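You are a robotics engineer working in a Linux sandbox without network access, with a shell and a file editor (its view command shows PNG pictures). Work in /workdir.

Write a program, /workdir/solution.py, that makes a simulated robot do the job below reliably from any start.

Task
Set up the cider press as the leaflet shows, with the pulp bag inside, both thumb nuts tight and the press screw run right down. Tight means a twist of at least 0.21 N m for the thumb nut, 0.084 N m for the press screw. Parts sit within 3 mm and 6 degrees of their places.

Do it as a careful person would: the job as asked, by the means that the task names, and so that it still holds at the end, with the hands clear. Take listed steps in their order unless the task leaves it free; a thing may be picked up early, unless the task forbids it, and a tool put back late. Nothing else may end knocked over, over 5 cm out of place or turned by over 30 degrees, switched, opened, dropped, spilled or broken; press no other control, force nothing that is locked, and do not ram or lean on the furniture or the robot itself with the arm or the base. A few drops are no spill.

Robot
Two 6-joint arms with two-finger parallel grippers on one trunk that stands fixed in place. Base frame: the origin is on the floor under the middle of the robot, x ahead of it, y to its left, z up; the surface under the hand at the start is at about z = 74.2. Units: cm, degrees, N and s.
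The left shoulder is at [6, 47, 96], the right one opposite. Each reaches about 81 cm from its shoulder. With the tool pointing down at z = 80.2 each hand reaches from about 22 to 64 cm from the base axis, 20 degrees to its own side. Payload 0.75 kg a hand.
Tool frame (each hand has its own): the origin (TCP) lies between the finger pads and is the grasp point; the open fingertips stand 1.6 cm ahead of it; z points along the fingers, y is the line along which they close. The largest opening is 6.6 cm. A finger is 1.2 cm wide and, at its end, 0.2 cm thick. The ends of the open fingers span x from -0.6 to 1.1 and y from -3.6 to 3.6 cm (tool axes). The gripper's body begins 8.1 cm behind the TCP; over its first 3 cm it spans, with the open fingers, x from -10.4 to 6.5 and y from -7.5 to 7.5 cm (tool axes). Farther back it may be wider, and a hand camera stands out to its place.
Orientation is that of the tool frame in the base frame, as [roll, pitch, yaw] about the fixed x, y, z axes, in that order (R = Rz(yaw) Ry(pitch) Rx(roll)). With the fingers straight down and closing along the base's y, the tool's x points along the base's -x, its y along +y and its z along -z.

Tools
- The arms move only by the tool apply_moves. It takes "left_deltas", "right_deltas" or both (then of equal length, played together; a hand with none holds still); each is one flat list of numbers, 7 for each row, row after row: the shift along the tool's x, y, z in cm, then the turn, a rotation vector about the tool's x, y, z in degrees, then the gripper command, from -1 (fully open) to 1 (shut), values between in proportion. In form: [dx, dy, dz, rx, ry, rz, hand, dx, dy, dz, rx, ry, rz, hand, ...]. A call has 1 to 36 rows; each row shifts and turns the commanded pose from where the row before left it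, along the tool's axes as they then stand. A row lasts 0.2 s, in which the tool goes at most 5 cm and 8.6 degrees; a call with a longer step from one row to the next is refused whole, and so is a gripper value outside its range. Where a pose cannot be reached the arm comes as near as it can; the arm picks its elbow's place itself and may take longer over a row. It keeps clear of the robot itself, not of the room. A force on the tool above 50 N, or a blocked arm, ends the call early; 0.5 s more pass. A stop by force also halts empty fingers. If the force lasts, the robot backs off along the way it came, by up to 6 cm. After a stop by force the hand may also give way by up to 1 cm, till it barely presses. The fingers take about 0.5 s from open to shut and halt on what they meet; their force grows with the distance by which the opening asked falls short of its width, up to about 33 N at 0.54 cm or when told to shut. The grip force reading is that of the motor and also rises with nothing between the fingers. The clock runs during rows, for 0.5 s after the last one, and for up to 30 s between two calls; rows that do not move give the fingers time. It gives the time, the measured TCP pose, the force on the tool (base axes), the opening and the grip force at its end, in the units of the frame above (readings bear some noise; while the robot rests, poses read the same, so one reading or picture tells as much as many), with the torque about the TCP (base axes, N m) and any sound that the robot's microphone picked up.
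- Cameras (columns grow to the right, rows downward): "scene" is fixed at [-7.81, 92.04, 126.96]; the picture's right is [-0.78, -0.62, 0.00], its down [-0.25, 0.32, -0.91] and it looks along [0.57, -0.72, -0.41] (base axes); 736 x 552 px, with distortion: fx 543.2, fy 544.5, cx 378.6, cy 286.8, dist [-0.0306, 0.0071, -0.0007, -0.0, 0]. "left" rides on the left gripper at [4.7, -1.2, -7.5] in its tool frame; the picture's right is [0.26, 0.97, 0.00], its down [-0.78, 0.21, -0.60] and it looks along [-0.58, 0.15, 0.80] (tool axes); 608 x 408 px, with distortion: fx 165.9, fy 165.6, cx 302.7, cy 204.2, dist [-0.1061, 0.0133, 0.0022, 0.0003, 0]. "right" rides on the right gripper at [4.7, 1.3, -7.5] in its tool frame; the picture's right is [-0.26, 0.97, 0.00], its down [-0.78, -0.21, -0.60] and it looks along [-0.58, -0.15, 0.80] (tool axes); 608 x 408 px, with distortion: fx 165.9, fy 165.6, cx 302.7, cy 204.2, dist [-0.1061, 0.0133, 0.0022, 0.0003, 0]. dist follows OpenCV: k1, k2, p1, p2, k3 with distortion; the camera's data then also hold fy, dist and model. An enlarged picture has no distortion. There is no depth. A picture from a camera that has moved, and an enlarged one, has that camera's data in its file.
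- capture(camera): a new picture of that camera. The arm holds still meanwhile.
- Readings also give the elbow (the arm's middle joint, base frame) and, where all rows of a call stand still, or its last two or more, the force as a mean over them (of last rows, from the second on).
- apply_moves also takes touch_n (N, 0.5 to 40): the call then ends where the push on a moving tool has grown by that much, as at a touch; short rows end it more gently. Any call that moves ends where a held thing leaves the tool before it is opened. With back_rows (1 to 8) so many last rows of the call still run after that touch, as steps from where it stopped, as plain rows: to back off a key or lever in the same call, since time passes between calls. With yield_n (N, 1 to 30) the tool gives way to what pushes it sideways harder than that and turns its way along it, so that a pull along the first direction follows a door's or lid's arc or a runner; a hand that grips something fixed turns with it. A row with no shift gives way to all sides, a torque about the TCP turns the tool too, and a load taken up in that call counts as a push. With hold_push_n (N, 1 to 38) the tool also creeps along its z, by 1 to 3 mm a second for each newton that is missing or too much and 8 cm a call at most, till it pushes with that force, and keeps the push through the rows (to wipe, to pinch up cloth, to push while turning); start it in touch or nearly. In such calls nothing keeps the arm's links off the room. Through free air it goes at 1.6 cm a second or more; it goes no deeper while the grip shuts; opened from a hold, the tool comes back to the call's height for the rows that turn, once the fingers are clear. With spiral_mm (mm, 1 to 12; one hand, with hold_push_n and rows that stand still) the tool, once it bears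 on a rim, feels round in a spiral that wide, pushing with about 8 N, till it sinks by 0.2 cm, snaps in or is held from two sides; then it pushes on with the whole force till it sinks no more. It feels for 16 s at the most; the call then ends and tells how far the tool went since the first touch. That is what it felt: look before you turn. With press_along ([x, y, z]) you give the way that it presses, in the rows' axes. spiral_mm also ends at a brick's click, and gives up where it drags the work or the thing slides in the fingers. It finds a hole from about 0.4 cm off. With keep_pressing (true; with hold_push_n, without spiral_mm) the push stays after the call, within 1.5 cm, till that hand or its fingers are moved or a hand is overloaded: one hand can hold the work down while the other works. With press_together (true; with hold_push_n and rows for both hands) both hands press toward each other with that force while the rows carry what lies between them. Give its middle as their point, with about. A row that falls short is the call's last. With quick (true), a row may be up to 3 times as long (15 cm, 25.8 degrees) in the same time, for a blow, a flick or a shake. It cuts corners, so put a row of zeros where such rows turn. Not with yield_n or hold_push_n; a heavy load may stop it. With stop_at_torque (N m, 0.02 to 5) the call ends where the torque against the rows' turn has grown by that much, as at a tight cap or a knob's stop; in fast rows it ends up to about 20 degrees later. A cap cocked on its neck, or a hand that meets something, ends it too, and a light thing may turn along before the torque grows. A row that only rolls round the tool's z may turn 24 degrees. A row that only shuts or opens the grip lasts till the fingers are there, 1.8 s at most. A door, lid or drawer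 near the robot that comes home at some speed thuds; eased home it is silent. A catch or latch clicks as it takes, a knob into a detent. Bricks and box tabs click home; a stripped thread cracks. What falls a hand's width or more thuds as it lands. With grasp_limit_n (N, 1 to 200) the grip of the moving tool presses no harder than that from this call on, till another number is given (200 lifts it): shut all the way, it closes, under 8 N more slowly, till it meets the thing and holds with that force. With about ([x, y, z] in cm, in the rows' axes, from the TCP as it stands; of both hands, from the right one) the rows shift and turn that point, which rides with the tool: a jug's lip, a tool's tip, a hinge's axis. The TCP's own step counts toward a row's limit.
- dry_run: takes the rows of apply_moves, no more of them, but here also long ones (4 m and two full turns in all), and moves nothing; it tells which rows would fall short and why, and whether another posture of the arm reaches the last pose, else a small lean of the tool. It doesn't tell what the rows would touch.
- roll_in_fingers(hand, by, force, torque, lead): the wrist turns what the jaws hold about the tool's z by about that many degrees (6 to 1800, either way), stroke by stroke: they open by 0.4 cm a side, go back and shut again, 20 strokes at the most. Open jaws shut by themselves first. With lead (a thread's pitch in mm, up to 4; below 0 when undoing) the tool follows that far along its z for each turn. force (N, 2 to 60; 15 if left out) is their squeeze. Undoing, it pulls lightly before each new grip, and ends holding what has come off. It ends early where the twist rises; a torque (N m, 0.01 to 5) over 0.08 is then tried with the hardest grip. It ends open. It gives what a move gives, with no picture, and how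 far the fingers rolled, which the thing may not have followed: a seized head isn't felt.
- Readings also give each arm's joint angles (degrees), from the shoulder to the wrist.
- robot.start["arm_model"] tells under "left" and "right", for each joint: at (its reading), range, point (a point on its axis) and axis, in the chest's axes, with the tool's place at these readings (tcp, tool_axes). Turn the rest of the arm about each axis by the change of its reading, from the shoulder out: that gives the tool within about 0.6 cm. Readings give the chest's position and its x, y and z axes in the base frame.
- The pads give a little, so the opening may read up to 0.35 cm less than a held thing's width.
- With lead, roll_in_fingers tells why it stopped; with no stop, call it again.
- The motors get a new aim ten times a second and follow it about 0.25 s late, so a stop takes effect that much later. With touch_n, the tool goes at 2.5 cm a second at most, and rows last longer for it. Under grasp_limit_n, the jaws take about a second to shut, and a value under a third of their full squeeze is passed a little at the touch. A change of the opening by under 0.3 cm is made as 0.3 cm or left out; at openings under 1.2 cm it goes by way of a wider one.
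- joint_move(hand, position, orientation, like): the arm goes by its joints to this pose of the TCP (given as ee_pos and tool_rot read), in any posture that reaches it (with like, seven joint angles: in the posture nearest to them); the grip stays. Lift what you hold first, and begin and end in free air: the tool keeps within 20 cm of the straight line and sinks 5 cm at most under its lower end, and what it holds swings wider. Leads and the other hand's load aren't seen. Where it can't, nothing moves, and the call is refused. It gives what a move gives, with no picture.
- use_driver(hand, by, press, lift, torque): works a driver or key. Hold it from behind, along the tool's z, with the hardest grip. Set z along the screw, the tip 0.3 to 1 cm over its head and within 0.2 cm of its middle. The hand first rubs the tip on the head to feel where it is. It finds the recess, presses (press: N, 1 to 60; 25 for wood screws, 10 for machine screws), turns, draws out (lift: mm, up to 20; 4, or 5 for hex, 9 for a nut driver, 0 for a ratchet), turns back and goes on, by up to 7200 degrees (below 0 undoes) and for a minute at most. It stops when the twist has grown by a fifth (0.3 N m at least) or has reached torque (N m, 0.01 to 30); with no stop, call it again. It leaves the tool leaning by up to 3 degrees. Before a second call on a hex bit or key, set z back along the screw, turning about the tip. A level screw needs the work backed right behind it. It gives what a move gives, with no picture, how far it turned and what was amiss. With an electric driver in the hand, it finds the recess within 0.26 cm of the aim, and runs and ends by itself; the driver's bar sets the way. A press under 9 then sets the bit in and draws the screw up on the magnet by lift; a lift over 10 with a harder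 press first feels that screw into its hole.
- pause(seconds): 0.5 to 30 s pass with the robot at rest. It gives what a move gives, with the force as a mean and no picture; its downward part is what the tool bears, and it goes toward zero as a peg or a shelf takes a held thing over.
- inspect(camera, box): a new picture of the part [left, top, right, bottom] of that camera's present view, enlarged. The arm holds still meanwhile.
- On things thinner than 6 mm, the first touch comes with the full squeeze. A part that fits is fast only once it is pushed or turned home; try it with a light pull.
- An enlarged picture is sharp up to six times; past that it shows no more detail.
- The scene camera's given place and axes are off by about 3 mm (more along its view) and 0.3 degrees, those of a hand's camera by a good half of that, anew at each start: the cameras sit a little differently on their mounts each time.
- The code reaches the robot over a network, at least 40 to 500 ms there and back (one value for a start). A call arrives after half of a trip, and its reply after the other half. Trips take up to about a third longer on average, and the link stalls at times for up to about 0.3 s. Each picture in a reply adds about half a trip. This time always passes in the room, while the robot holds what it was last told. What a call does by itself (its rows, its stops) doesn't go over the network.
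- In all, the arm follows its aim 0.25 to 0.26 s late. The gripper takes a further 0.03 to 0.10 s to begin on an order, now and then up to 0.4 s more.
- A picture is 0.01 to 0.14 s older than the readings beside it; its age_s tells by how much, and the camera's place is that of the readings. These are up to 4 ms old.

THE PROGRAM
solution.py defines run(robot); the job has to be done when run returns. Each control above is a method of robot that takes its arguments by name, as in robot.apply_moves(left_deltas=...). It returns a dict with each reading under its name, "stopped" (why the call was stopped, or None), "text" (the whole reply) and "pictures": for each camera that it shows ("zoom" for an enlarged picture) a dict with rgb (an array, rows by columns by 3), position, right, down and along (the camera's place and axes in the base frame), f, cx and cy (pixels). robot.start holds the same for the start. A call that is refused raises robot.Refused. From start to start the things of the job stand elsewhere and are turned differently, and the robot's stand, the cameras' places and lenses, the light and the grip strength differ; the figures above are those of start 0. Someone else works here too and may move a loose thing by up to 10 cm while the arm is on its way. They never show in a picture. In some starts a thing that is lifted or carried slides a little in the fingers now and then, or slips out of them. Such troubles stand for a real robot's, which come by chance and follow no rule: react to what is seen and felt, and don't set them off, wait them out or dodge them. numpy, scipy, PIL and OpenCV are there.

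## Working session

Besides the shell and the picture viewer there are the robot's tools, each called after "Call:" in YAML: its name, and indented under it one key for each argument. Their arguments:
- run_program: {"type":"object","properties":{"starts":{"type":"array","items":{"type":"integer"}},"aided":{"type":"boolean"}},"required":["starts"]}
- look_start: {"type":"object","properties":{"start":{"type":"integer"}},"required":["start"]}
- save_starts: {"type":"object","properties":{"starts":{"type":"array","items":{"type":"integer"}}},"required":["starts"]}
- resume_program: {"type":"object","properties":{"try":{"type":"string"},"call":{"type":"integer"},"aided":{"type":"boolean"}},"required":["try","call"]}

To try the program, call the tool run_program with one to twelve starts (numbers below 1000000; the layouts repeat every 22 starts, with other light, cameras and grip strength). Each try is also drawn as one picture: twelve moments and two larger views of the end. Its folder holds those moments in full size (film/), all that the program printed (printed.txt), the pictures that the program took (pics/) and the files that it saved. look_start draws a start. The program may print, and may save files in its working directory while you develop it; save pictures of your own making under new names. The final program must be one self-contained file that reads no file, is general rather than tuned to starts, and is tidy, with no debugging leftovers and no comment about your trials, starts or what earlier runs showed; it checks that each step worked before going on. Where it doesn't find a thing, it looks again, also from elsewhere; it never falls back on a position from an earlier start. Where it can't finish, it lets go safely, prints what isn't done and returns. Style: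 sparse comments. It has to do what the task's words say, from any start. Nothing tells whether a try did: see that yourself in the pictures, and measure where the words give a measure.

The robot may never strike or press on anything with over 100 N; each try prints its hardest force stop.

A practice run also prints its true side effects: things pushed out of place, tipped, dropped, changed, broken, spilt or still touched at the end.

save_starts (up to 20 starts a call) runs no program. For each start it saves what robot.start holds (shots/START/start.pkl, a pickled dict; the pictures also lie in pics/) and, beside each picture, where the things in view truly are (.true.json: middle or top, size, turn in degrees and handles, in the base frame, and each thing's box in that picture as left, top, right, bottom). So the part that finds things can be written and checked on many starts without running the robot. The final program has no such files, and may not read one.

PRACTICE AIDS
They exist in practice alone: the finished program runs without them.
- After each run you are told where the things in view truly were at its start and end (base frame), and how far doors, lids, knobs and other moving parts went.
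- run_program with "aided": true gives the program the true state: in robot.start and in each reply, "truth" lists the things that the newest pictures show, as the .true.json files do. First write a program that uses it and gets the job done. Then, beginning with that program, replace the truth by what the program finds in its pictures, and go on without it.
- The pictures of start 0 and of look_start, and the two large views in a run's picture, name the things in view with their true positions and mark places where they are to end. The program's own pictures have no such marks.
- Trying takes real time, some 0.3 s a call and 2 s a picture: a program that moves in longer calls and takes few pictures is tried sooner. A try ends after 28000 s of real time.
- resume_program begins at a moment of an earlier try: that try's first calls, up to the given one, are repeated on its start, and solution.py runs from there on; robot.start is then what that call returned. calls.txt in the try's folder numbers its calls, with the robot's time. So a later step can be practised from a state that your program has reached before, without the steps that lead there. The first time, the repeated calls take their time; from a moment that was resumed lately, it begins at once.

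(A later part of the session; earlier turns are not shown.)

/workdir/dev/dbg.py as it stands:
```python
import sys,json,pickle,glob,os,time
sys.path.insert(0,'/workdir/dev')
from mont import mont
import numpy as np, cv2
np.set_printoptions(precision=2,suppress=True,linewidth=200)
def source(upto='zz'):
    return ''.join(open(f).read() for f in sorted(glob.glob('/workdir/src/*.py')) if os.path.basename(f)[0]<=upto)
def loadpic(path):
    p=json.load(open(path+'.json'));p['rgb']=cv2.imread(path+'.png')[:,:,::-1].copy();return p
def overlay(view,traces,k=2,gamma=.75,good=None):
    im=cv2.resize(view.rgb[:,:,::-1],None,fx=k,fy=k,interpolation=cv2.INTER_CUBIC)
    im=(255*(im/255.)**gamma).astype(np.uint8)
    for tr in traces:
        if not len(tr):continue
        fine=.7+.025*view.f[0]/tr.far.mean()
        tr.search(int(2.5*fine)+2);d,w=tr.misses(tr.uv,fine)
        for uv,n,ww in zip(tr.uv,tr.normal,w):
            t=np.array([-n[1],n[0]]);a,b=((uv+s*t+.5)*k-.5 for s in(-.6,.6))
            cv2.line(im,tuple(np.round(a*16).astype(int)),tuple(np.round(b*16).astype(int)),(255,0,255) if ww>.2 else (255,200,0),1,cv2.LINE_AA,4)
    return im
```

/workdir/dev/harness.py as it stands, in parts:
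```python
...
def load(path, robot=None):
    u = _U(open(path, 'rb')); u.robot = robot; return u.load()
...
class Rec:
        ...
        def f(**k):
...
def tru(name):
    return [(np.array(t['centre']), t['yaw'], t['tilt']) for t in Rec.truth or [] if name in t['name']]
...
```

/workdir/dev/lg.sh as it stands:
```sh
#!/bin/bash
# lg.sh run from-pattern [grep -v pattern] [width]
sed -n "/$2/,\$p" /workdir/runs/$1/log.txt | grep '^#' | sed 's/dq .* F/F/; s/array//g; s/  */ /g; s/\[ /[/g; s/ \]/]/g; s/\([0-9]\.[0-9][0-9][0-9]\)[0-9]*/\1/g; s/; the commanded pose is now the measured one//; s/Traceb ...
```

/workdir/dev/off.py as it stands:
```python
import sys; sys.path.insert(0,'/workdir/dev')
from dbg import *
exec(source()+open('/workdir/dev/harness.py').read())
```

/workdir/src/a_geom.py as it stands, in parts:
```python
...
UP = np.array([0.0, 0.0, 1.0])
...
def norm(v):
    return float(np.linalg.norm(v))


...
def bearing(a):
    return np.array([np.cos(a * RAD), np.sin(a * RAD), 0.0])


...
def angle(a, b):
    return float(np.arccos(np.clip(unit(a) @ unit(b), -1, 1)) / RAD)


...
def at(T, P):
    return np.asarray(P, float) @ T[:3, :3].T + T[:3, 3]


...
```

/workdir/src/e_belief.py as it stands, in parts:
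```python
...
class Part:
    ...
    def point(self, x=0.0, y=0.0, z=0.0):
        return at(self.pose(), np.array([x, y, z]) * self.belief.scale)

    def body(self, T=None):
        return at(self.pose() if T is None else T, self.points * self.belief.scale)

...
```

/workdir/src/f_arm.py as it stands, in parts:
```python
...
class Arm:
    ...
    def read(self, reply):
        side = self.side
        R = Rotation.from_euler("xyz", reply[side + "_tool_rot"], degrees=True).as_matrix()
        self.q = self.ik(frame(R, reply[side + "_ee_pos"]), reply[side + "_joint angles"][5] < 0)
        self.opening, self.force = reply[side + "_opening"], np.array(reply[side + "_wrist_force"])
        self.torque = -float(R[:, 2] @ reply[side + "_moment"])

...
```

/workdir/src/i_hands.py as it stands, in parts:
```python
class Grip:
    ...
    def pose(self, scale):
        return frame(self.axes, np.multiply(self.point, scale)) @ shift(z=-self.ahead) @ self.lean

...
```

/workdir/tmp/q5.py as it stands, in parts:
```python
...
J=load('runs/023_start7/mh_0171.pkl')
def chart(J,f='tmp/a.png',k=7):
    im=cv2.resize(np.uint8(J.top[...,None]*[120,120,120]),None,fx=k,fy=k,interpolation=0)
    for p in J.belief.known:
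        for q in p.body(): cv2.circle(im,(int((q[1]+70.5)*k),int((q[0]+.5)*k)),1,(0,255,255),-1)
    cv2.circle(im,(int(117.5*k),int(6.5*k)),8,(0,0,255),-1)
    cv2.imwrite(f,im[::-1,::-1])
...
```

```bash
cd /workdir && awk '$1>="#150" && length($1)==4 && $1<="#206"' runs/025_start46/log.txt | grep -v ' mv ' | cut -c1-220 | head -60
```

```text
#152 t273   ob 66 r f290 stave 0.82 [-0.03 -0.3   0.24 -0.05 -0.08 -0.12] TE[ 1.19  0.   -0.06] tilt 0/1 rack 0.74 [-0.1  -0.3   0.25  0.06  0.06  0.49]
#154 t275   ob 67 r f297 stave 0.93 [-0.03  0.21 -0.03 -0.21  0.32  0.24] TE[ 1.17  0.24 -0.07] tilt 0/1 rack 0.90 [-0.02  0.2  -0.05 -0.07  0.07  0.03]
#156 t278 close_in [0.03 0.03 0.01] [ 0.06 -0.07  0.21]
#157 t278   ob 68 r f246 stave 0.96 [ 0.   -0.02  0.02  0.01  0.06 -0.04] TE[ 1.17  0.21 -0.04] tilt 0/1 rack 0.81 [ 0.04 -0.03 -0.01 -0.06 -0.01 -0.14]
#159 t281 close_in [0.05 0.02 0.05] [ 0.17 -0.15 -0.16]
#160 t282 grip stave 0.84 0.9431583130834148
#161 t284 INJECT stave [ 30.38 -36.49  10.64]
#166 t294   ob 69 l f601 stave 0.60 [-0.19  0.78 -0.76 -0.99 -0.92  1.79] TE[0.66 1.06 2.9 ] tilt 1/2
#167 t294   ob 70 l f348 stave 0.66 [-0.19  1.09  0.47 -3.17 -2.27  1.63] TE[0.5  1.64 3.99] tilt 1/5
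#167 t294   ob 71 l f348 stave 0.58 [-0.26  0.64  1.23 -5.07 -2.07 -3.95] TE[0.46 1.28 4.75] tilt 1/2
#167 t294   ob 72 l f348 stave 0.71 [-0.09  0.32 -0.16 -4.24 -1.94  0.6 ] TE[0.6  1.08 3.31] tilt 1/13
#167 t294   ob 73 l f348 stave 0.50 [-0.11  0.18  1.41 -4.24 -1.96  0.27] TE[0.65 0.65 4.95] tilt 1/11
#167 t294   ob 74 l f348 stave 0.62 [-0.32  0.71  0.32  0.38 -0.69 -0.53] TE[0.52 1.14 3.84] tilt 1/17
#167 t294   ob 75 l f348 stave 0.49 [-0.02 -0.51  0.83 -9.56 -2.07 -0.66] TE[0.71 0.35 4.56] tilt 1/13
#167 t294   ob 76 l f348 stave 0.60 [-0.44  1.22  0.77  5.8  -0.19 -1.05] TE[0.47 1.26 4.44] tilt 1/19
#167 t294   ob 77 l f348 stave 0.45 [ 0.1  -0.85 -0.25 -5.69 -3.07  0.68] TE[ 0.81 -0.45  3.46] tilt 1/25
#167 t294   ob 78 l f348 stave 0.58 [-0.36  1.73  0.53 13.06  0.44  0.02] TE[0.53 1.23 4.53] tilt 1/20
#167 t294   ob 79 l f348 stave 0.47 [-0.04 -0.12  0.27  3.96 -0.55 -1.  ] TE[ 0.82 -0.6   3.36] tilt 1/43
#167 t294   ob 80 l f348 stave 0.63 [-0.16 -0.14  0.96  0.75 -0.61  0.3 ] TE[0.6  0.58 4.34] tilt 1/40
#167 t294 slid stave 0.5981510786739777 0.7115445514938876 [ 0.26 -0.02 -0.32  0.21 12.54 -1.31]
#169 t299 close_in [-0.06 -0.01 -0.06] [ 0.01 -0.13 -0.19]
#170 t299   ob 81 l f533 stave 0.51 [-0.25  0.88 -1.01  3.07  1.07  2.94] TE[0.44 1.52 2.57] tilt 1/10
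#171 t299   ob 82 l f317 stave 0.57 [-0.27  1.02 -0.44  1.5  -0.12  2.35] TE[0.28 1.92 2.93] tilt 1/12
#171 t299   ob 83 l f317 stave 0.56 [-0.25  0.64  1.03 -4.73 -2.48  1.17] TE[0.12 2.09 4.37] tilt 1/11
#171 t299   ob 84 l f317 stave 0.53 [-0.24  1.04 -0.37  1.92  0.36  3.12] TE[0.28 1.96 2.92] tilt 1/19
#171 t299   ob 85 l f317 stave 0.51 [-0.31  0.89  0.5  -3.99 -1.94  2.46] TE[0.15 2.17 4.02] tilt 1/3
#171 t299   ob 86 l f317 stave 0.63 [-0.18  0.96 -0.58  7.08  0.73  1.24] TE[0.42 1.49 2.83] tilt 1/22
#171 t299   ob 87 l f317 stave 0.56 [-0.14  0.01 -0.45 -3.43 -1.49  1.57] TE[0.41 1.14 3.22] tilt 1/7
#171 t299   ob 88 l f317 stave 0.64 [-0.05 -0.14  0.21  4.11 -1.1  -0.8 ] TE[0.49 0.77 3.36] tilt 1/34
#171 t299   ob 89 l f317 stave 0.50 [-0.43  1.19 -0.16 10.2   0.87  1.89] TE[0.42 0.95 3.1 ] tilt 1/29
#171 t299   ob 90 l f317 stave 0.51 [0.1  1.15 0.72 9.78 1.6  4.26] TE[0.5  1.6  4.15] tilt 1/35
#171 t299   ob 91 l f317 stave 0.40 [ -0.16  -0.39   0.69 -14.02  -3.66   1.49] TE[0.27 1.49 4.86] tilt 1/12
#171 t299   ob 92 l f317 stave 0.35 [0. 0. 0. 0. 0. 0.] TE[0.57 1.23 2.68] tilt 1/53
#171 t299 slid stave 0.51372089586574 0.6431552372506202 [ 0.28  0.06 -2.26  2.02 20.12 -0.87]
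#173 t304 close_in [ 0.12 -0.07  0.15] [ 0.06 -0.11  0.06]
#174 t305 close_in [0.04 0.01 0.09] [-0.01 -0.19  0.04]
#175 t306 grip stave 0.0 0.9428846494247513
#175 t306 MISHAP Trouble('the left hand missed the stave') fit_stave:2081>mount:2071>fetch:1814>hand_over:1756>attach:1585>shut_on:1580 
#182 t325   ob 93 l f295 base 0.89 [-0.03  0.03 -0.    0.03 -0.01 -0.06] TE[ 0.72  0.4  -0.17] tilt 0/0
#186 t336   ob 94 l f615 stave 0.33 [0. 0. 0. 0. 0. 0.] TE[ 1.   -1.15 -3.1 ] tilt 145/1
#187 t336   ob 95 l f352 stave 0.44 [-0.37  0.06  0.14 -0.21 -0.51 -0.68] TE[ 0.61 -1.07 -2.98] tilt 145/1
#187 t336   ob 96 l f352 stave 0.48 [ 0.15 -0.51  2.32 -4.74 -4.61 -1.38] TE[ 0.79 -1.28 -1.05] tilt 145/15
#187 t336   ob 97 l f352 stave 0.35 [0. 0. 0. 0. 0. 0.] TE[ 0.98 -1.05 -3.08] tilt 145/7
#187 t336   ob 98 l f352 stave 0.47 [-0.73 -0.71 -0.1  -0.72  0.58 -6.89] TE[ 0.63 -1.97 -3.21] tilt 145/18
#187 t336   ob 99 l f352 stave 0.38 [0. 0. 0. 0. 0. 0.] TE[ 0.97 -0.95 -3.05] tilt 145/15
#187 t336   ob 100 l f352 stave 0.63 [ 0.41  0.33 -1.05 10.87 -4.37 -4.97] TE[ 1.22 -2.1  -3.71] tilt 145/16
#187 t336   ob 101 l f352 stave 0.41 [-0.8   2.91  0.7   2.02 -0.33  0.46] TE[ 0.19  1.83 -2.46] tilt 145/25
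#187 t336   ob 102 l f352 stave 0.41 [-0.05  0.94  1.74  1.59 -2.75 -0.85] TE[ 0.87 -0.74 -1.35] tilt 145/32
#187 t336   ob 103 l f352 stave 0.22 [0. 0. 0. 0. 0. 0.] TE[ 0.94 -0.77 -2.94] tilt 145/31
#187 t336   ob 104 l f352 stave 0.62 [ 0.15 -1.25  0.62 -1.19 -4.07 -2.74] TE[ 1.15 -2.75 -2.52] tilt 145/43
#187 t336   ob 105 l f352 stave 0.33 [0. 0. 0. 0. 0. 0.] TE[ 0.93 -0.69 -2.87] tilt 145/39
#187 t336 slid stave 0.3347826086956522 0.6285714285714286 [ -0.57   0.47  -2.3   -6.02 -13.77  -4.49]
#189 t341 close_in [-0.03 -0.03  0.08] [ 0.18  0.12 -0.14]
#190 t341   ob 106 l f524 stave 0.28 [0. 0. 0. 0. 0. 0.] TE[ 1.22 -2.1  -3.71] tilt 145/16
#191 t341   ob 107 l f315 stave 0.31 [0. 0. 0. 0. 0. 0.] TE[ 1.22 -2.1  -3.71] tilt 145/16
#191 t341   ob 108 l f315 stave 0.35 [0. 0. 0. 0. 0. 0.] TE[ 1.3  -2.26 -3.58] tilt 145/24
#191 t341   ob 109 l f315 stave 0.36 [0. 0. 0. 0. 0. 0.] TE[ 1.14 -1.92 -3.83] tilt 145/8
#191 t341   ob 110 l f315 stave 0.47 [ 0.19 -0.1   0.35 -3.28  2.71  6.56] TE[ 1.43 -2.32 -3.21] tilt 145/34
#191 t341   ob 111 l f315 stave 0.33 [0. 0. 0. 0. 0. 0.] TE[ 1.06 -1.72 -3.91] tilt 145/4
#191 t341   ob 112 l f315 stave 0.15 [0. 0. 0. 0. 0. 0.] TE[ 1.46 -2.52 -3.24] tilt 145/39
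```

```bash
cd /workdir && export OMP_NUM_THREADS=1 OPENBLAS_NUM_THREADS=1 && cat > dev/idv.py <<'E'
import sys; sys.path.insert(0,'/workdir/dev')
from off import *
import glob
ims=[]
for a in sys.argv[1:]:
    run,k,*sel=a.split(':'); f=glob.glob('runs/%s/id_%04d_*.pkl'%(run,int(k)))[0]
    J,arm,part,sights,middle,hints,truth=load(f)
    for i in (map(int,sel[0]) if sel else (0,2)):
        im=cv2.resize(sights[min(i,len(sights)-1)].view.pic['rgb'][...,::-1],(608,408),interpolation=cv2.INTER_AREA); cv2.putText(im,a,(4,18),0,.6,(0,0,255),2); ims.append(im)
c=2 if len(ims)<=4 else 3
while len(ims)%c: ims.append(ims[0]*0)
cv2.imwrite('tmp/a.png',np.vstack([np.hstack(ims[i:i+c]) for i in range(0,len(ims),c)]))
E
python3 dev/idv.py 025_start47:504:0 025_start51:419:0 025_start54:383:0 025_start49:645:2 025_start51:739:2 025_start53:815:0 025_start53:1085:0 025_start55:803:0 025_start49:189:0
```

```text
(no output)
```

View /workdir/tmp/a.png

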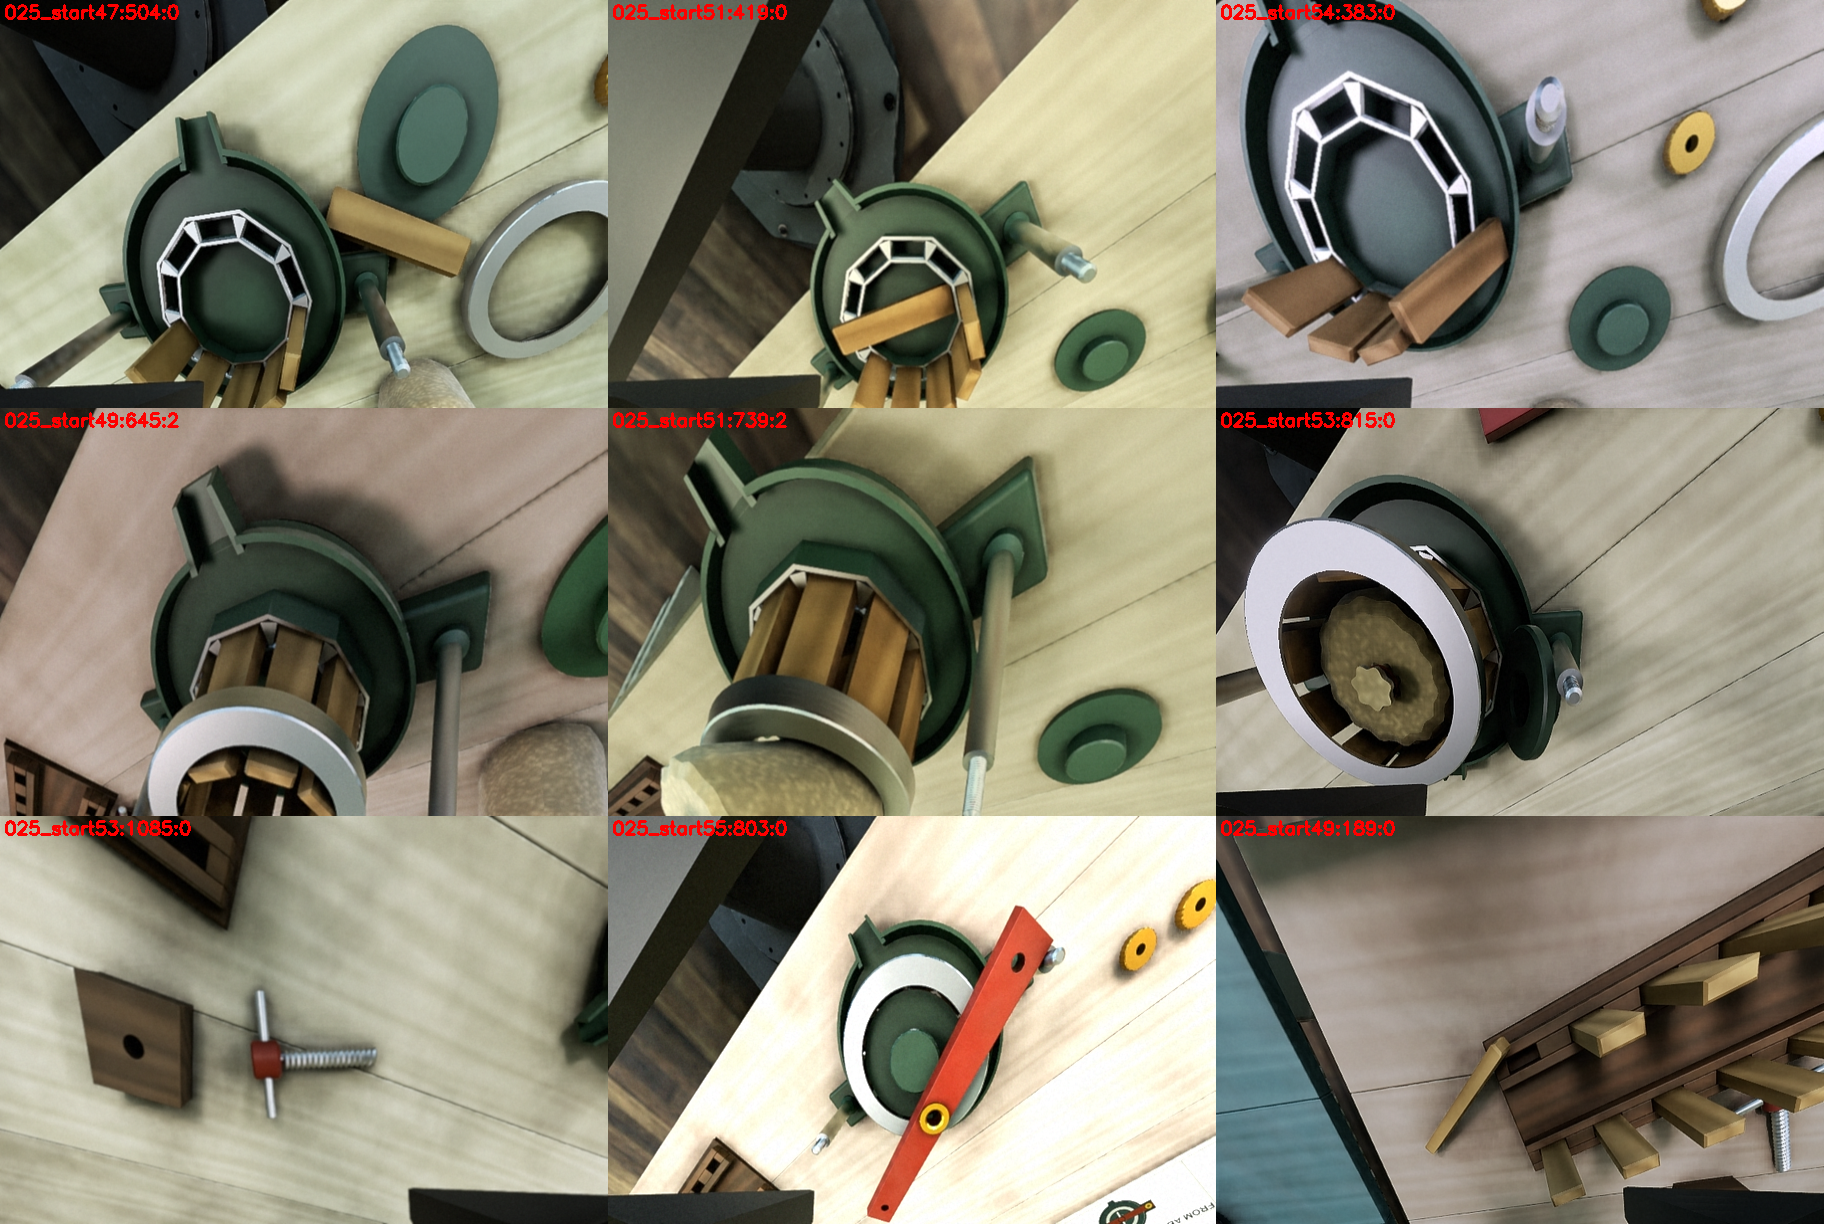

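```bash
cd /workdir && dev/lg.sh 025_start53 '#1060 ' ' mv ' 200 | head -50; echo; dev/lg.sh 025_start47 '#490 ' 'xxx' 200 | head -64 | grep -v ' mv '
```

```text
#1061 t2296 ob 214 r f300 screw 0.57 [-0.34 -0.22 -0.17 0.52 -3.1 0.18]
#1061 t2296 fetch screw right -2.803 False
#1064 t2304 ob 215 r f271 screw 0.62 [0.08 -0.09 0.05 1.08 -0.73 -2.68]
#1066 t2308 close_in [-0.11 -0.06 -0.1] [-0.18 0.31 -0.1]
#1067 t2308 ob 216 r f250 screw 0.58 [-0.04 0.03 0.05 0.57 -0.71 -0.21]
#1069 t2313 close_in [0.03 0.03 -0.03] [-0.1 -0.2 0.07]
#1070 t2314 grip screw 1.18 1.187
#1071 t2317 INJECT screw [51.55 -17.46 3.72]
#1073 t2320 MISHAP Dropped('the screw slipped from the right hand') run_down:2126>fetch:1829>pick:1623>glide:891>_follow:2298>fingers:905>call:798 
#1078 t2334 ob 217 l f306 base 0.91 [0. 0.07 0.04 -0.11 -0.06 0.25] TE[-0.33 -0.1 -0.02] tilt 0/0
#1085 t2352 guesses [0.4, 0.39, 0.38, 0.38, 0.37]
#1085 t2352 trial screw [51.49 -17.49 76.04] [0.05 1. 0.02] [[0.62, 0.46, 0.29, 0.62], [0.49, 0.48, 0.4, 0.53]]
#1085 t2352 trial 
#1085 t2352 score 1.021 0.029
#1085 t2352 trial screw [51.54 -17.5 74.3] [0.73 -0.68 0.05] [[0.63, 0.64, 0.41, 0.63], [0.69, 0.64, 0.49, 0.7]]
#1085 t2352 trial 
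#1085 t2352 score 1.347 0.354
#1085 t2352 trial screw [51.8 -17.41 74.24] [0.49 0.87 0.06] [[0.63, 0.65, 0.36, 0.6], [0.7, 0.59, 0.51, 0.69]]
#1085 t2352 trial 
#1085 t2352 score 1.259 0.251
#1085 t2352 trial screw [51.69 -17.45 74.17] [-0.58 -0.81 0.05] [[0.56, 0.64, 0.42, 0.61], [0.8, 0.64, 0.64, 0.78]]
#1085 t2352 trial 
#1085 t2352 score 1.407 0.335
#1085 t2352 trial screw [51.72 -17.49 74.22] [-0.86 -0.51 0.09] [[0.61, 0.61, 0.48, 0.59], [0.71, 0.68, 0.65, 0.72]]
#1085 t2352 trial 
#1085 t2352 score 1.421 0.352
#1085 t2352 trial screw [51.71 -17.49 74.51] [0.21 0.97 0.1] [[0.64, 0.69, 0.51, 0.61], [0.64, 0.58, 0.5, 0.65]]
#1085 t2352 trial 
#1085 t2352 score 1.335 0.306
#1085 t2352 trial screw [51.74 -17.49 74.46] [0.1 0.99 0.1] [[0.62, 0.72, 0.54, 0.62], [0.59, 0.58, 0.5, 0.62]]
#1085 t2352 trial 
#1085 t2352 score 1.341 0.294
#1085 t2352 trial screw [51.55 -17.62 74.24] [0.06 0.99 0.14] [[0.51, 0.47, 0.38, 0.51], [0.66, 0.68, 0.61, 0.65]]
#1085 t2352 trial 
#1085 t2352 score 1.260 0.322
#1085 t2352 trial screw [51.74 -17.49 74.46] [0.1 0.99 0.1] [[0.62, 0.72, 0.54, 0.62], [0.59, 0.58, 0.5, 0.62]]
#1085 t2352 trial 
#1085 t2352 score 1.341 0.294
#1085 t2352 search screw 1.421 [51.72 -17.49 74.22] [-0.86 -0.51 0.09]
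#1085 t2352 found screw 
#1085 t2352 fetch screw right -1.744 False
#1088 t2370 ob 218 r f715 screw 0.61 [-0.26 -0.08 0.01 -0.19 -0.21 0.54]
#1090 t2375 close_in [-0.08 -0. -0.06] [-0.11 0.36 -0.08]
#1091 t2375 ob 219 r f637 screw 0.67 [0.01 0.01 -0. 0.03 -0.17 -0.16]
#1093 t2379 close_in [-0.04 -0.16 -0.1] [-0.09 -0.04 -0.01]
#1094 t2381 close_in [-0.1 -0.1 -0.03] [-0.38 0.18 -0.06]
#1095 t2382 close_in [0.23 0.12 0.22] [0.16 -0.57 -0.01]
#1096 t2384 close_in [0.07 0.1 0.15] [0.17 -0.14 0.07]
#1097 t2386 close_in [-0.01 0.03 0.07] [0.01 0. 0.14]
#1098 t2387 grip screw 0.0 0.779
```

```bash
cd /workdir && for f in runs/0*/log.txt; do awk -v f=$f '/INJECT/{inj=NR} /MISHAP Dropped/{ if (NR-inj>3) print f, $1, $2, $5, $9, $11 }' $f; done | sed 's/:[0-9]*//g; s/runs.//; s/.log.txt//' | cut -c1-170; for r in 017 018 019 020 021 022 023 025; do echo $r $(ls -d runs/${r}_* | wc -l) $(cat runs/${r}_*/log.txt | grep -c ' grip '); done
```

```text
021_start1 #588 t1163 stave right fit_stave>mount>fetch>hand_over>travel>_follow>follow>call
021_start1 #665 t1343 stave right recover>free_hands>shift_part>set_down>lower>travel>_follow>follow>call
021_start3 #545 t903 stave left recover>free_hands>shift_part>set_down>lower>travel>_follow>follow>call
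021_start9 #132 t245 plate left make_room>tow>shift_part>pick>glide>_follow>follow>call
021_start9 #1144 t1970 screw right run_down>fetch>shift_part>set_down>lower>travel>_follow>follow>call
022_start5 #90 t178 nut left make_room>shift_part>set_down>lower>travel>_follow>follow>call
022_start5 #660 t1208 beam left mount>lower>travel>_follow>follow>call
022_start9 #344 t581 stave right fit_stave>mount>fetch>hand_over>travel>_follow>follow>call
023_start1 #723 t1251 plate left mount>lower>travel>_follow>follow>call
023_start1 #910 t1600 nut left run_down>lower>travel>_follow>follow>call
023_start10 #737 t1463 beam left mount>fetch>pick>glide>_follow>follow>call
023_start33 #420 t684 stave right fit_stave>mount>fetch>hand_over>travel>_follow>follow>call
023_start8 #995 t1859 screw right run_down>fetch>hand_over>travel>_follow>follow>_follow>follow>call
025_start51 #124 t217 beam left make_room>tow>shift_part>pick>glide>_follow>follow>call
025_start51 #928 t1687 plate left mount>lower>close_in>glide>_follow>follow>call
017 1 2
018 8 30
019 6 42
020 1 9
021 8 312
022 8 296
023 8 381
025 8 320
```

```bash
cd /workdir && dev/lg.sh 025_start47 '#504 ' 'xxx' 200 | head -50 | grep -v ' mv \|score'; dev/lg.sh 025_start55 '#335 ' 'xxx' 230 | head -24; grep -c 'stopped\|Stopped' runs/025_start55/log.txt
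```

```text
#504 t918 guesses [0.97, 0.97, 0.96, 0.96, 0.96, 0.66, 0.49]
#504 t918 trial stave [37.78 17.49 90.61] [0.03 0.03 1.] [[0.42, 0.42, 0.25, 0.2, 0.41], [0.09, 0.01, 0.0, 0.0, 0.07]]
#504 t918 trial TE[-4.64 2.03 6.74] tilt 0/2
#504 t918 trial stave [38.13 16.77 83.11] [-0.11 0.19 0.98] [[0.8, 0.23, 0.23, 0.25, 0.85], [0.0, 0.01, 0.32, 0.0, 0.0]]
#504 t918 trial TE[-4.22 1.24 -0.7] tilt 0/13
#504 t918 trial stave [40.3 24.34 76.5] [-0.99 0.08 0.13] [[0.7, 0.61, 0.36, 0.58, 0.64], [0.83, 0.85, 0.72, 0.78, 0.83]]
#504 t918 trial TE[0.11 -0.73 -0.46] tilt 90/83
#504 t918 trial stave [40.42 25.18 76.07] [-0.99 -0.02 -0.13] [[0.35, 0.6, 0.38, 0.58, 0.47], [0.82, 0.83, 0.62, 0.53, 0.68]]
#504 t918 trial TE[-1. 0.21 -0.84] tilt 90/97
#504 t918 trial stave [41.17 24.12 77.64] [-0.99 -0.13 -0.04] [[0.51, 0.49, 0.51, 0.42, 0.53], [0.6, 0.61, 0.4, 0.43, 0.46]]
#504 t918 trial TE[-0.23 -0.84 0.64] tilt 90/92
#504 t918 trial stave [40.84 24.16 77.36] [-1. -0.02 -0.04] [[0.57, 0.55, 0.42, 0.5, 0.49], [0.74, 0.78, 0.44, 0.72, 0.81]]
#504 t918 trial TE[-0.58 -0.8 0.42] tilt 90/92
#504 t918 trial stave [42.19 23.73 76.44] [-1. -0.01 0.] [[0.41, 0.59, 0.3, 0.39, 0.46], [0.03, 0.05, 0.43, 0.01, 0.03]]
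#504 t918 trial TE[0.78 -1.2 -0.52] tilt 90/90
#504 t918 search stave 1.910 [40.3 24.34 76.5] [-0.99 0.08 0.13]
#504 t918 found stave TE[0.11 -0.73 -0.46] tilt 90/83
#504 t918 fetch stave left -80.746 True
#506 t925 ob 141 l f350 stave 0.38 [0. 0. 0. 0. 0. 0.] TE[0.11 -0.73 -0.46] tilt 90/83
#506 t925 MISHAP Trouble('the stave is not where it was') fit_stave:2081>mount:2071>fetch:1826>shift_part:1804>pick:1611>sight:1599 
#509 t936 ob 142 l f308 base 0.84 [0.01 0.04 0.01 0.03 -0.03 0.] TE[-0.53 -0.4 -0.36] tilt 0/0
#517 t951 guesses [0.97, 0.97, 0.97, 0.97, 0.96, 0.71, 0.45, 0.45]
#517 t951 trial stave [41.22 23.93 75.67] [-0.99 0.15 0.03] [[0.62, 0.53, 0.4, 0.31, 0.65], [0.72, 0.4, 0.63, 0.67, 0.67]]
#517 t951 trial TE[1.04 -1.13 -1.22] tilt 90/88
#517 t951 trial stave [36.63 15.91 84.56] [-0.09 -0.01 1.] [[0.19, 0.37, 0.15, 0.12, 0.13], [0.0, 0.0, 0.19, 0.0, 0.0]]
#517 t951 trial TE[-5.64 0.43 0.64] tilt 0/5
#517 t951 trial stave [40.19 25.01 76.35] [-0.99 -0.09 -0.07] [[0.68, 0.48, 0.45, 0.51, 0.69], [0.67, 0.78, 0.64, 0.51, 0.67]]
#517 t951 trial TE[-1.22 0.04 -0.61] tilt 90/94
#517 t951 trial stave [40.78 24.65 76.6] [0.97 0.18 -0.18] [[0.74, 0.58, 0.31, 0.49, 0.76], [0.83, 0.85, 0.74, 0.78, 0.83]]
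#517 t951 trial TE[0.04 -0.91 0.1] tilt 90/100
#517 t951 trial stave [41.16 23.75 76.6] [-0.97 0.17 0.2] [[0.56, 0.49, 0.28, 0.36, 0.55], [0.68, 0.37, 0.59, 0.5, 0.61]]
#517 t951 trial TE[0.97 -1.34 -0.34] tilt 90/79
#335 t577 mv r 4 [33.38 -31.56 80.62] err [0.11 -0.06 0.06] F [1. 0. 1.] 
#336 t578 mv r 3 [33.19 -30.97 80.25] err [-0.01 0.02 -0.03] F [1. -1. 2.] 
#336 t578 close_in [0.01 -0.02 0.03] [-0.15 0.04 0.18]
#337 t580 grip stave 0.86 0.957
#338 t582 mv r 6 [33.27 -30.91 83.94] err [0.09 -0.01 0.21] F [1. -0. -3.] 
#339 t583 INJECT stave [33.68 -31.04 12.03]
#341 t586 MISHAP Trouble('the right arm was stopped') fit_stave:2081>mount:2071>fetch:1814>hand_over:1749>travel:1274 best 0.0; start [33. -31. 84.] stave 2.3/2.3 room 38 [-3. 21. 133. -110. -68. 23.]; end [35. -5. 98.] base 5.9/5
#342 t589 mv l 15 [25.63 35.05 108.48] err [-0.37 0.05 0.17] F [2. -2. 1.] 
#343 t595 mv r 22 [51.94 -34.94 110.71] err [-0.09 -0.08 -0.49] F [1. -1. -1.] 
#345 t600 mv r 16 [25.84 -35.05 108.04] err [-0.16 -0.05 -0.14] F [1. 0. -2.] 
#345 t600 mv r 38 [25.84 -35.05 108.04] err [-0.16 -0.05 -0.14] F [1. 0. -2.] 
#346 t604 mv r 15 [50.43 -40.52 106.27] err [-0.04 0.06 -0.71] F [1. -0. 0.] 
#348 t611 mv r 22 [27.83 -28.13 82.86] err [0.29 0.63 1.68] F [0. 4. 43.] 
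#348 t611 mv r 37 [27.83 -28.13 82.86] err [0.29 0.63 1.68] F [0. 4. 43.] 
#349 t611 ob 109 r f162 stave 0.33 [0. 0. 0. 0. 0. 0.] TE[-0.09 0.14 3.62] tilt 13/4
#350 t611 ob 110 r f173 stave 0.53 [-0.13 -1.64 -0.08 -14.46 -0.85 -3.62] TE[-0.31 -0.02 3.43] tilt 14/12
#350 t611 ob 111 r f173 stave 0.38 [0. 0. 0. 0. 0. 0.] TE[-0.12 0.06 3.59] tilt 14/11
#350 t611 ob 112 r f173 stave 0.65 [-0.12 -0.98 -0.51 -7.7 -0.65 -3.37] TE[-0.26 0.07 3.] tilt 14/13
#350 t611 ob 113 r f173 stave 0.47 [0.04 -0.41 -1.2 0.66 -0.76 -3.03] TE[-0.26 -0.49 2.32] tilt 14/20
#350 t611 ob 114 r f173 stave 0.63 [-0.19 -1. 0.19 -6.91 -0.98 -3.3] TE[-0.31 0.05 3.62] tilt 14/20
#350 t611 ob 115 r f173 stave 0.35 [0. 0. 0. 0. 0. 0.] TE[-0.12 -0.13 3.5] tilt 14/27
#350 t611 ob 116 r f173 stave 0.56 [-0.32 -1.02 -0.28 -10.82 2.18 -0.03] TE[-0.25 0.45 2.85] tilt 14/32
#350 t611 ob 117 r f173 stave 0.40 [0. 0. 0. 0. 0. 0.] TE[-0.12 -0.22 3.43] tilt 14/35
#350 t611 ob 118 r f173 stave 0.56 [-0.12 -0.08 -0.5 -2.24 0. -0.81] TE[-0.2 0.71 2.95] tilt 14/31
29
```

```bash
cd /workdir && cp -r src bak/src_025 && cat dev/reg.py; ls runs/*/id_*.pkl runs/*/tr_*.pkl 2>/dev/null | sed 's/runs.//' | awk -F/ '{a[$1]=a[$1]" "$2} END{for(k in a) print k a[k]}' | sed 's/.pkl//g; s/id_//g' | sort | cut -c1-420
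```

```text
import sys; sys.path.insert(0,'/workdir/dev')
import off
from off import *
import glob
quiet = '-v' not in sys.argv
L=[]
if quiet: off.log=lambda *a: L.append(a)
for f in [a for a in sys.argv[1:] if a!='-v']:
    L.clear(); t=time.process_time()
    try:
        if '/tr_' in f:
            J,arm,part,T,sights,truth=load(f); v=sights[0].view
            middle=np.r_[v.on_level([v.size/2],J.table+2)[0]]
            hints=[moved(T,J.table*UP)]
        else: J,arm,part,sights,middle,hints,truth=load(f)
    except Exception as e: print(f,'unloadable',e); continue
    Rec.truth=truth
    J.identify(arm,part,sights,middle,hints)
    s=[a for a in L if a[0]=='search']; sc=sorted([round(float(a[1]),2) for a in L if a[0]=='score'])[::-1]
    print(f[5:].replace('_start','s').replace('/tr_',':')[:-4], part.known, sc[:3], part.body().mean(0).round(1) if part.known else '', terr(part) if part.known else [t[0] for t in tru(part.name)][:1], 'g', [a[1][:2] for a in L if a[0]=='guesses'],'%.0fs'%(time.process_time()-t),flush=True)
021_start1 tr_0185_rack tr_0599_stave
021_start3 tr_0544_base tr_0555_stave
021_start4 tr_0110_nut tr_0648_stave tr_0657_stave
021_start5 tr_0969_base
021_start6 tr_0348_stave tr_0360_stave
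021_start9 tr_0142_plate tr_0912_plate tr_1150_screw
022_start0 tr_0957_plate
022_start11 tr_0687_bag tr_0699_bag tr_0710_bag
022_start4 tr_0874_hoop tr_0903_hoop tr_0911_hoop tr_0934_hoop tr_0942_hoop tr_0950_hoop tr_0971_hoop tr_0979_hoop tr_0986_hoop tr_1007_hoop tr_1015_hoop
022_start5 tr_0098_nut tr_0668_beam tr_0779_nut
022_start6 tr_0689_hoop tr_0813_bag tr_0830_bag
022_start9 tr_0130_plate tr_0357_stave
023_start1 tr_0713_plate tr_0735_plate tr_0920_nut
023_start10 tr_0747_beam tr_1448_screw tr_1479_screw tr_1486_screw tr_1523_screw
023_start33 tr_0436_stave
023_start8 tr_0710_nut tr_1010_screw tr_1044_screw tr_1052_screw tr_1062_screw tr_1099_screw tr_1107_screw tr_1115_screw tr_1144_screw tr_1152_screw
025_start44 0277_stave 0423_stave 0575_stave 0672_hoop 0789_nut 0797_nut 0831_nut 0875_nut 0906_nut
025_start47 0361_stave 0504_stave 0517_stave 0695_stave 0708_stave 0721_stave 0734_stave 0747_stave 0830_plate 0856_beam 0880_beam
025_start49 0189_stave 0553_stave 0645_hoop
025_start51 0136_beam 0419_stave 0739_bag 0747_bag 0788_bag 0800_bag 0838_bag 0877_bag 0941_base 0949_bag 0988_bag 1030_bag 1085_bag 1124_bag 1163_bag 1202_bag 1272_bag 1312_bag 1351_bag 1392_bag 1460_bag 1498_bag 1543_bag 1587_bag 1656_bag 1697_bag 1740_bag 1783_bag
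025_start53 0260_stave 0478_stave 0565_stave 0815_plate 1085_screw
025_start54 0154_plate 0383_stave 0665_hoop
025_start55 0622_stave 0767_plate 0795_beam 0803_beam 0968_nut 0976_nut 1002_nut
```

```bash
cd /workdir && export OMP_NUM_THREADS=1 OPENBLAS_NUM_THREADS=1 && (cd runs; ls 021_start1/tr_0599* 021_start3/tr_0555* 021_start4/tr_0110* 021_start4/tr_0648* 021_start6/tr_0348* 021_start9/tr_0142* 021_start9/tr_1150* 022_start11/tr_0687* 022_start4/tr_0874* 022_start4/tr_0934* 022_start5/tr_* 022_start6/tr_0689* 022_start6/tr_0813* 022_start9/tr_* 023_start1/tr_* 023_start10/tr_0747* 023_start10/tr_1448* 023_start33/tr_* 023_start8/tr_0710* 023_start8/tr_1010* 025_start44/id_0[2-7][0-8]* 025_start47/id_0[3-5]* 025_start47/id_0695* 025_start47/id_08* 025_start49/id_* 025_start51/id_0[1-4]* 025_start51/id_07[34]* 025_start53/id_* 025_start54/id_* 025_start55/id_0[6-8]* 025_start55/id_1002*) | sed 's/^/runs\//' > dev/regset.txt; wc -l dev/regset.txt; split -n r/2 dev/regset.txt tmp/rs_; (python3 dev/reg.py $(cat tmp/rs_aa) > tmp/r0a.txt 2>&1 &) ; python3 dev/reg.py $(cat tmp/rs_ab) > tmp/r0b.txt 2>&1; sleep 20; sort tmp/r0a.txt tmp/r0b.txt | sed 's/  */ /g; s/\/id_/:/; s/array//' | cut -c1-150
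```

```text
57 dev/regset.txt
 J.identify(arm,part,sights,middle,hints)
 J.identify(arm,part,sights,middle,hints)
 ~~~~~~~~~~^^^^^^^^^^^^^^^^^^^^^^^^^^^^^^
 ~~~~~~~~~~^^^^^^^^^^^^^^^^^^^^^^^^^^^^^^
 File "/workdir/dev/reg.py", line 18, in <module>
 File "/workdir/dev/reg.py", line 18, in <module>
 File "<string>", line 1155, in guesses
 File "<string>", line 1155, in guesses
 File "<string>", line 1400, in identify
 File "<string>", line 1400, in identify
 File "<string>", line 2318, in _identify
 File "<string>", line 2318, in _identify
AttributeError: 'Part' object has no attribute 'heavy'
AttributeError: 'Part' object has no attribute 'heavy'
Traceback (most recent call last):
Traceback (most recent call last):
```

```bash
cd /workdir && export OMP_NUM_THREADS=1 OPENBLAS_NUM_THREADS=1 && python3 - <<'E'
s=open('dev/reg.py').read()
s=s.replace("    Rec.truth=truth\n","    Rec.truth=truth\n    for p in J.belief.parts: p.heavy=p.name=='bag'\n")
i=s.index("    print(f[5:]")
s=s[:i]+'''    def te(p):
        P = np.concatenate([at(s.T, s.points) for s in p.solids]); c = p.point(*(P.min(0) + P.max(0)) / 2); ts = tru(p.name)
        if not ts: return None
        t = min(ts, key=lambda t: norm(t[0] - c)); return c - t[0] - (p.name=='base')*0.79*J.scale*bearing(t[1]+90), t[2]
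    e,b=te(part),te(J.base)
    tr=[a for a in L if a[0]=='trial']; S=[a for a in L if a[0]=='score']
    k=[i for i,a in enumerate(S) if a[1]==s[0][2]]
    print(f[5:].replace('_start','s').replace('/tr_',':').replace('/id_',':')[:-4], *([sc[:2], 'sh', tr[k[0]][4][0][1:], 'fill %.2f'%S[k[0]][2], 'z %.1f'%(part.body()[:,2].min()-J.table), part.pose()[2,:3].round(2), *([(e[0]-(b[0] if b else 0)).round(1), 'tilt %s/%.0f'%(e[1],angle(part.pose()[:3,2],UP))] if e else [])] if part.known else ['NOT FOUND', sc[:2]]), '%.0fs'%(time.process_time()-t),flush=True)
'''
open('dev/reg.py','w').write(s)
E
cat > dev/regall.sh <<'E'
#!/bin/bash
cd /workdir; export OMP_NUM_THREADS=1 OPENBLAS_NUM_THREADS=1
grep "${2:-.}" dev/regset.txt > tmp/rs; split -n r/2 tmp/rs tmp/rs_
python3 dev/reg.py $(cat tmp/rs_aa) > tmp/ra.txt 2>&1 &
python3 dev/reg.py $(cat tmp/rs_ab) > tmp/rb.txt 2>&1; wait
sort tmp/ra.txt tmp/rb.txt | sed 's/  */ /g; s/\[ /[/g; s/ \]/]/g; s/, / /g; s/\([ \[-]\)0\./\1./g' > tmp/$1.txt; cat tmp/$1.txt
E
chmod +x dev/regall.sh; dev/regall.sh r0
```

```text
021s1:0599_stave [1.92 1.71] sh [.93 .93 .83 .93] fill .83 z .1 [-.01 1. -.] [-.4 .1 .3] tilt 90/90 4s
021s3:0555_stave [1.95 1.9] sh [.94 .88 .86 .95] fill .82 z 1.0 [-.09 -.94 .33] [-.1 .1 .3] tilt 109/71 4s
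021s4:0110_nut [2.25 2.24] sh [.96 .98 1.0 .98] fill .77 z .2 [-.01 . 1.] [-2.6 -62.4 .2] tilt 0/1 4s
021s4:0648_stave [1.78 1.53] sh [1.0 .99 .92 .86] fill .52 z .1 [. 1. -.] [.2 .1 .3] tilt 90/90 4s
021s6:0348_stave [1.99 1.78] sh [.89 .95 .99 .73] fill .65 z 4.8 [. -1. .] [-.1 .2 .4] tilt 90/90 3s
021s9:0142_plate [2.31 2.3] sh [.94 .94 .84 .98] fill .69 z .1 [.01 -.02 1.] [-.2 . .4] tilt 0/1 5s
021s9:1150_screw [1.34 1.34] sh [.91 .88] fill .08 z -.3 [-.21 .97 .08] 4s
022s11:0687_bag [.96 .53] sh [.66 .38 .31 .51] fill -.24 z 3.0 [-.02 .14 .99] [-.8 -.1 .9] tilt 0/8 8s
022s4:0874_hoop NOT FOUND [1.01 .93] 5s
022s4:0934_hoop NOT FOUND [1.15 1.05] 3s
022s5:0098_nut [1.64 1.59] sh [.96 .96 1.0] fill .36 z .0 [.01 -. 1.] [. .1 .1] tilt 0/0 3s
022s5:0668_beam [2.1 2.09] sh [.98 .89 .92] fill .62 z .1 [. -. 1.] [-.1 -.2 .3] tilt 0/0 7s
022s5:0779_nut [1.29 .57] sh [.92 .0 .92 .97] fill -1.45 z 17.7 [-.12 -.06 .99] [-.7 .3 .1] tilt 0/8 3s
022s6:0689_hoop [1.93 1.92] sh [.95 .98 .73 .86] fill .31 z 11.9 [-.12 -.08 .99] [-.1 .2 .1] tilt 8/8 5s
022s6:0813_bag [1.27 .73] sh [.71 1.0 .53 .78] fill .09 z 7.4 [.16 -.21 .96] [.3 -.4 .1] tilt 2/16 7s
022s9:0130_plate [2.32 2.31] sh [.94 .93 .75 .99] fill .73 z .1 [.01 -.01 1.] [-.3 -.1 .3] tilt 0/1 5s
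022s9:0357_stave [1.59 1.59] sh [.92 .94 .8 .99] fill .61 z .2 [-1. -.01 -.01] [-. .2 .5] tilt 90/91 3s
023s10:0747_beam [1.99 1.99] sh [.98 .97 .99] fill .56 z .3 [. -. 1.] [-.1 -.1 .4] tilt 0/0 7s
023s10:1448_screw NOT FOUND [.78 .3] 5s
023s1:0713_plate [2.25 2.24] sh [.88 .88 .74 .8] fill .83 z -.1 [.01 -.01 1.] [.1 .1 .1] tilt 0/1 5s
023s1:0735_plate [2.22 2.21] sh [.81 .88 .79 .83] fill .81 z -.1 [.01 -. 1.] [.1 -. .1] tilt 0/1 5s
023s1:0920_nut [2.02 1.97] sh [.92 .96 .92] fill .76 z .1 [-. . 1.] [-.1 . .1] tilt 0/0 3s
023s33:0436_stave [1.94 1.68] sh [.77 .95 .82 .87] fill .85 z .2 [. 1. -.] [-.1 -.1 .3] tilt 90/90 4s
023s8:0710_nut [2.03 2.03] sh [.97 .96 .98 .92] fill .86 z .1 [-. -.01 1.] [.1 . .2] tilt 0/0 4s
023s8:1010_screw NOT FOUND [1.32 1.32] 6s
025s44:0277_stave [1.63 1.59] sh [.6 .64 .86 .85] fill .71 z 3.0 [. -. -1.] [-.1 .1 .7] tilt 0/180 4s
025s44:0423_stave [1.54 1.26] sh [.92 .88 .85 .84] fill .37 z 4.4 [-.17 -.05 -.98] [-. . .3] tilt 10/170 4s
025s44:0575_stave [1.69 1.63] sh [.92 .94 .85 .78] fill .32 z 2.9 [.01 .01 1.] [-. -.1 .5] tilt 0/1 4s
025s44:0672_hoop [1.88 1.86] sh [.86 .92 .74 .95] fill .33 z 12.0 [-.02 -.02 1.] [.1 -.1 .1] tilt 0/2 5s
025s44:0789_nut NOT FOUND [.35 .35] 3s
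025s47:0361_stave [1.93 1.7] sh [.9 .94 .85 .86] fill .41 z 2.9 [-. . 1.] [-.1 . .2] tilt 0/0 4s
025s47:0504_stave [1.91 1.69] sh [.61 .36 .58 .64] fill .95 z -.4 [-.99 .08 .13] [.6 -.3 -.1] tilt 90/83 4s
025s47:0517_stave [1.91 1.68] sh [.58 .31 .49 .76] fill .95 z -.1 [.97 .18 -.18] [.5 -.5 .5] tilt 90/100 4s
025s47:0695_stave [1.89 1.81] sh [.68 .32 .45 .62] fill .91 z .2 [-.98 .14 .16] [.5 -.6 .7] tilt 90/81 4s
025s47:0830_plate [1.52 1.39] sh [.77 .9 .81 .83] fill -.02 z 13.0 [-. -.01 1.] [.1 .1 .2] tilt 0/0 5s
025s47:0856_beam [2.27 2.26] sh [.99 .98 .97 1.0] fill .68 z .3 [. .01 1.] [.2 .1 .4] tilt 0/0 8s
025s47:0880_beam [1.99 1.98] sh [.99 .97 .96 .98] fill .36 z .4 [. -. -1.] [.1 .1 .2] tilt 180/180 9s
025s49:0189_stave [1.64 1.58] sh [.89 .97 .96] fill .62 z .2 [-.95 -.09 .28] [-.3 .2 .1] tilt 107/73 3s
025s49:0553_stave [1.1 1.07] sh [.59 .62 .81 .57] fill .20 z 4.9 [-.01 -.05 -1.] [.2 .1 .4] tilt 0/177 4s
025s49:0645_hoop [1.76 1.76] sh [.77 .94 .62 .65] fill .25 z 13.3 [-.26 .08 -.96] [-.2 .4 1.7] tilt 16/164 5s
025s51:0136_beam [2.04 2.04] sh [.98 .93 .9 .98] fill .48 z .2 [. -.01 1.] [.1 .1 .3] tilt 0/0 8s
025s51:0419_stave [1.7 1.7] sh [.57 .69 .46 .7] fill .69 z 2.7 [-.45 .87 .23] [. .2 .7] tilt 76/77 4s
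025s51:0739_bag NOT FOUND [.73 .69] 8s
025s51:0747_bag NOT FOUND [.68 .65] 7s
025s53:0260_stave [1.95 1.93] sh [.82 .88 .88] fill .49 z 1.5 [. -.13 .99] [.1 .1 .4] tilt 7/7 3s
025s53:0478_stave [1.68 1.58] sh [.96 .79 .86 .88] fill .31 z 2.9 [-. .02 1.] [-.1 .1 .3] tilt 0/1 4s
025s53:0565_stave [1.92 1.83] sh [.85 .92 .82] fill .53 z 1.4 [-. -. 1.] [. . .4] tilt 0/0 3s
025s53:0815_plate [1.45 1.37] sh [.87 .69 .58 .61] fill .03 z 2.2 [.36 -.83 -.42] [.1 .1 -.] tilt 116/115 5s
025s53:1085_screw [1.42 1.41] sh [.61 .48 .59] fill .35 z -2.4 [-.86 -.51 .09] 5s
025s54:0154_plate [1.65 1.65] sh [.83 .79 .82 .61] fill .27 z .1 [. -. 1.] [.3 . .2] tilt 0/0 6s
025s54:0383_stave [1.9 1.88] sh [.93 .82 .86 .88] fill .61 z 3.3 [-.18 -.49 -.86] [. . .4] tilt 31/149 4s
025s54:0665_hoop [1.46 1.45] sh [.84 .92 .73 .89] fill .01 z -.1 [-.03 -.05 1.] [.2 -.1 -.1] tilt 4/3 6s
025s55:0622_stave [1.33 1.26] sh [.95 .84 .83 .85] fill -.03 z 3.0 [.01 -. 1.] [-.1 -.1 .2] tilt 0/0 4s
025s55:0767_plate [1.75 1.66] sh [.43 .7 .42 .62] fill .23 z 13.0 [.12 -.04 .99] [-. .1 1.] tilt 0/7 5s
025s55:0795_beam NOT FOUND [.66 .54] 6s
025s55:0803_beam [2.27 2.25] sh [.99 .91 .9 .98] fill .60 z 13.9 [-.07 -.25 .97] [. . .3] tilt 15/15 8s
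025s55:1002_nut [1.14 1.12] sh [.43 .54] fill .34 z -.6 [-.39 -.62 .68] [57. -40.6 -17.4] tilt 0/47 2s
```

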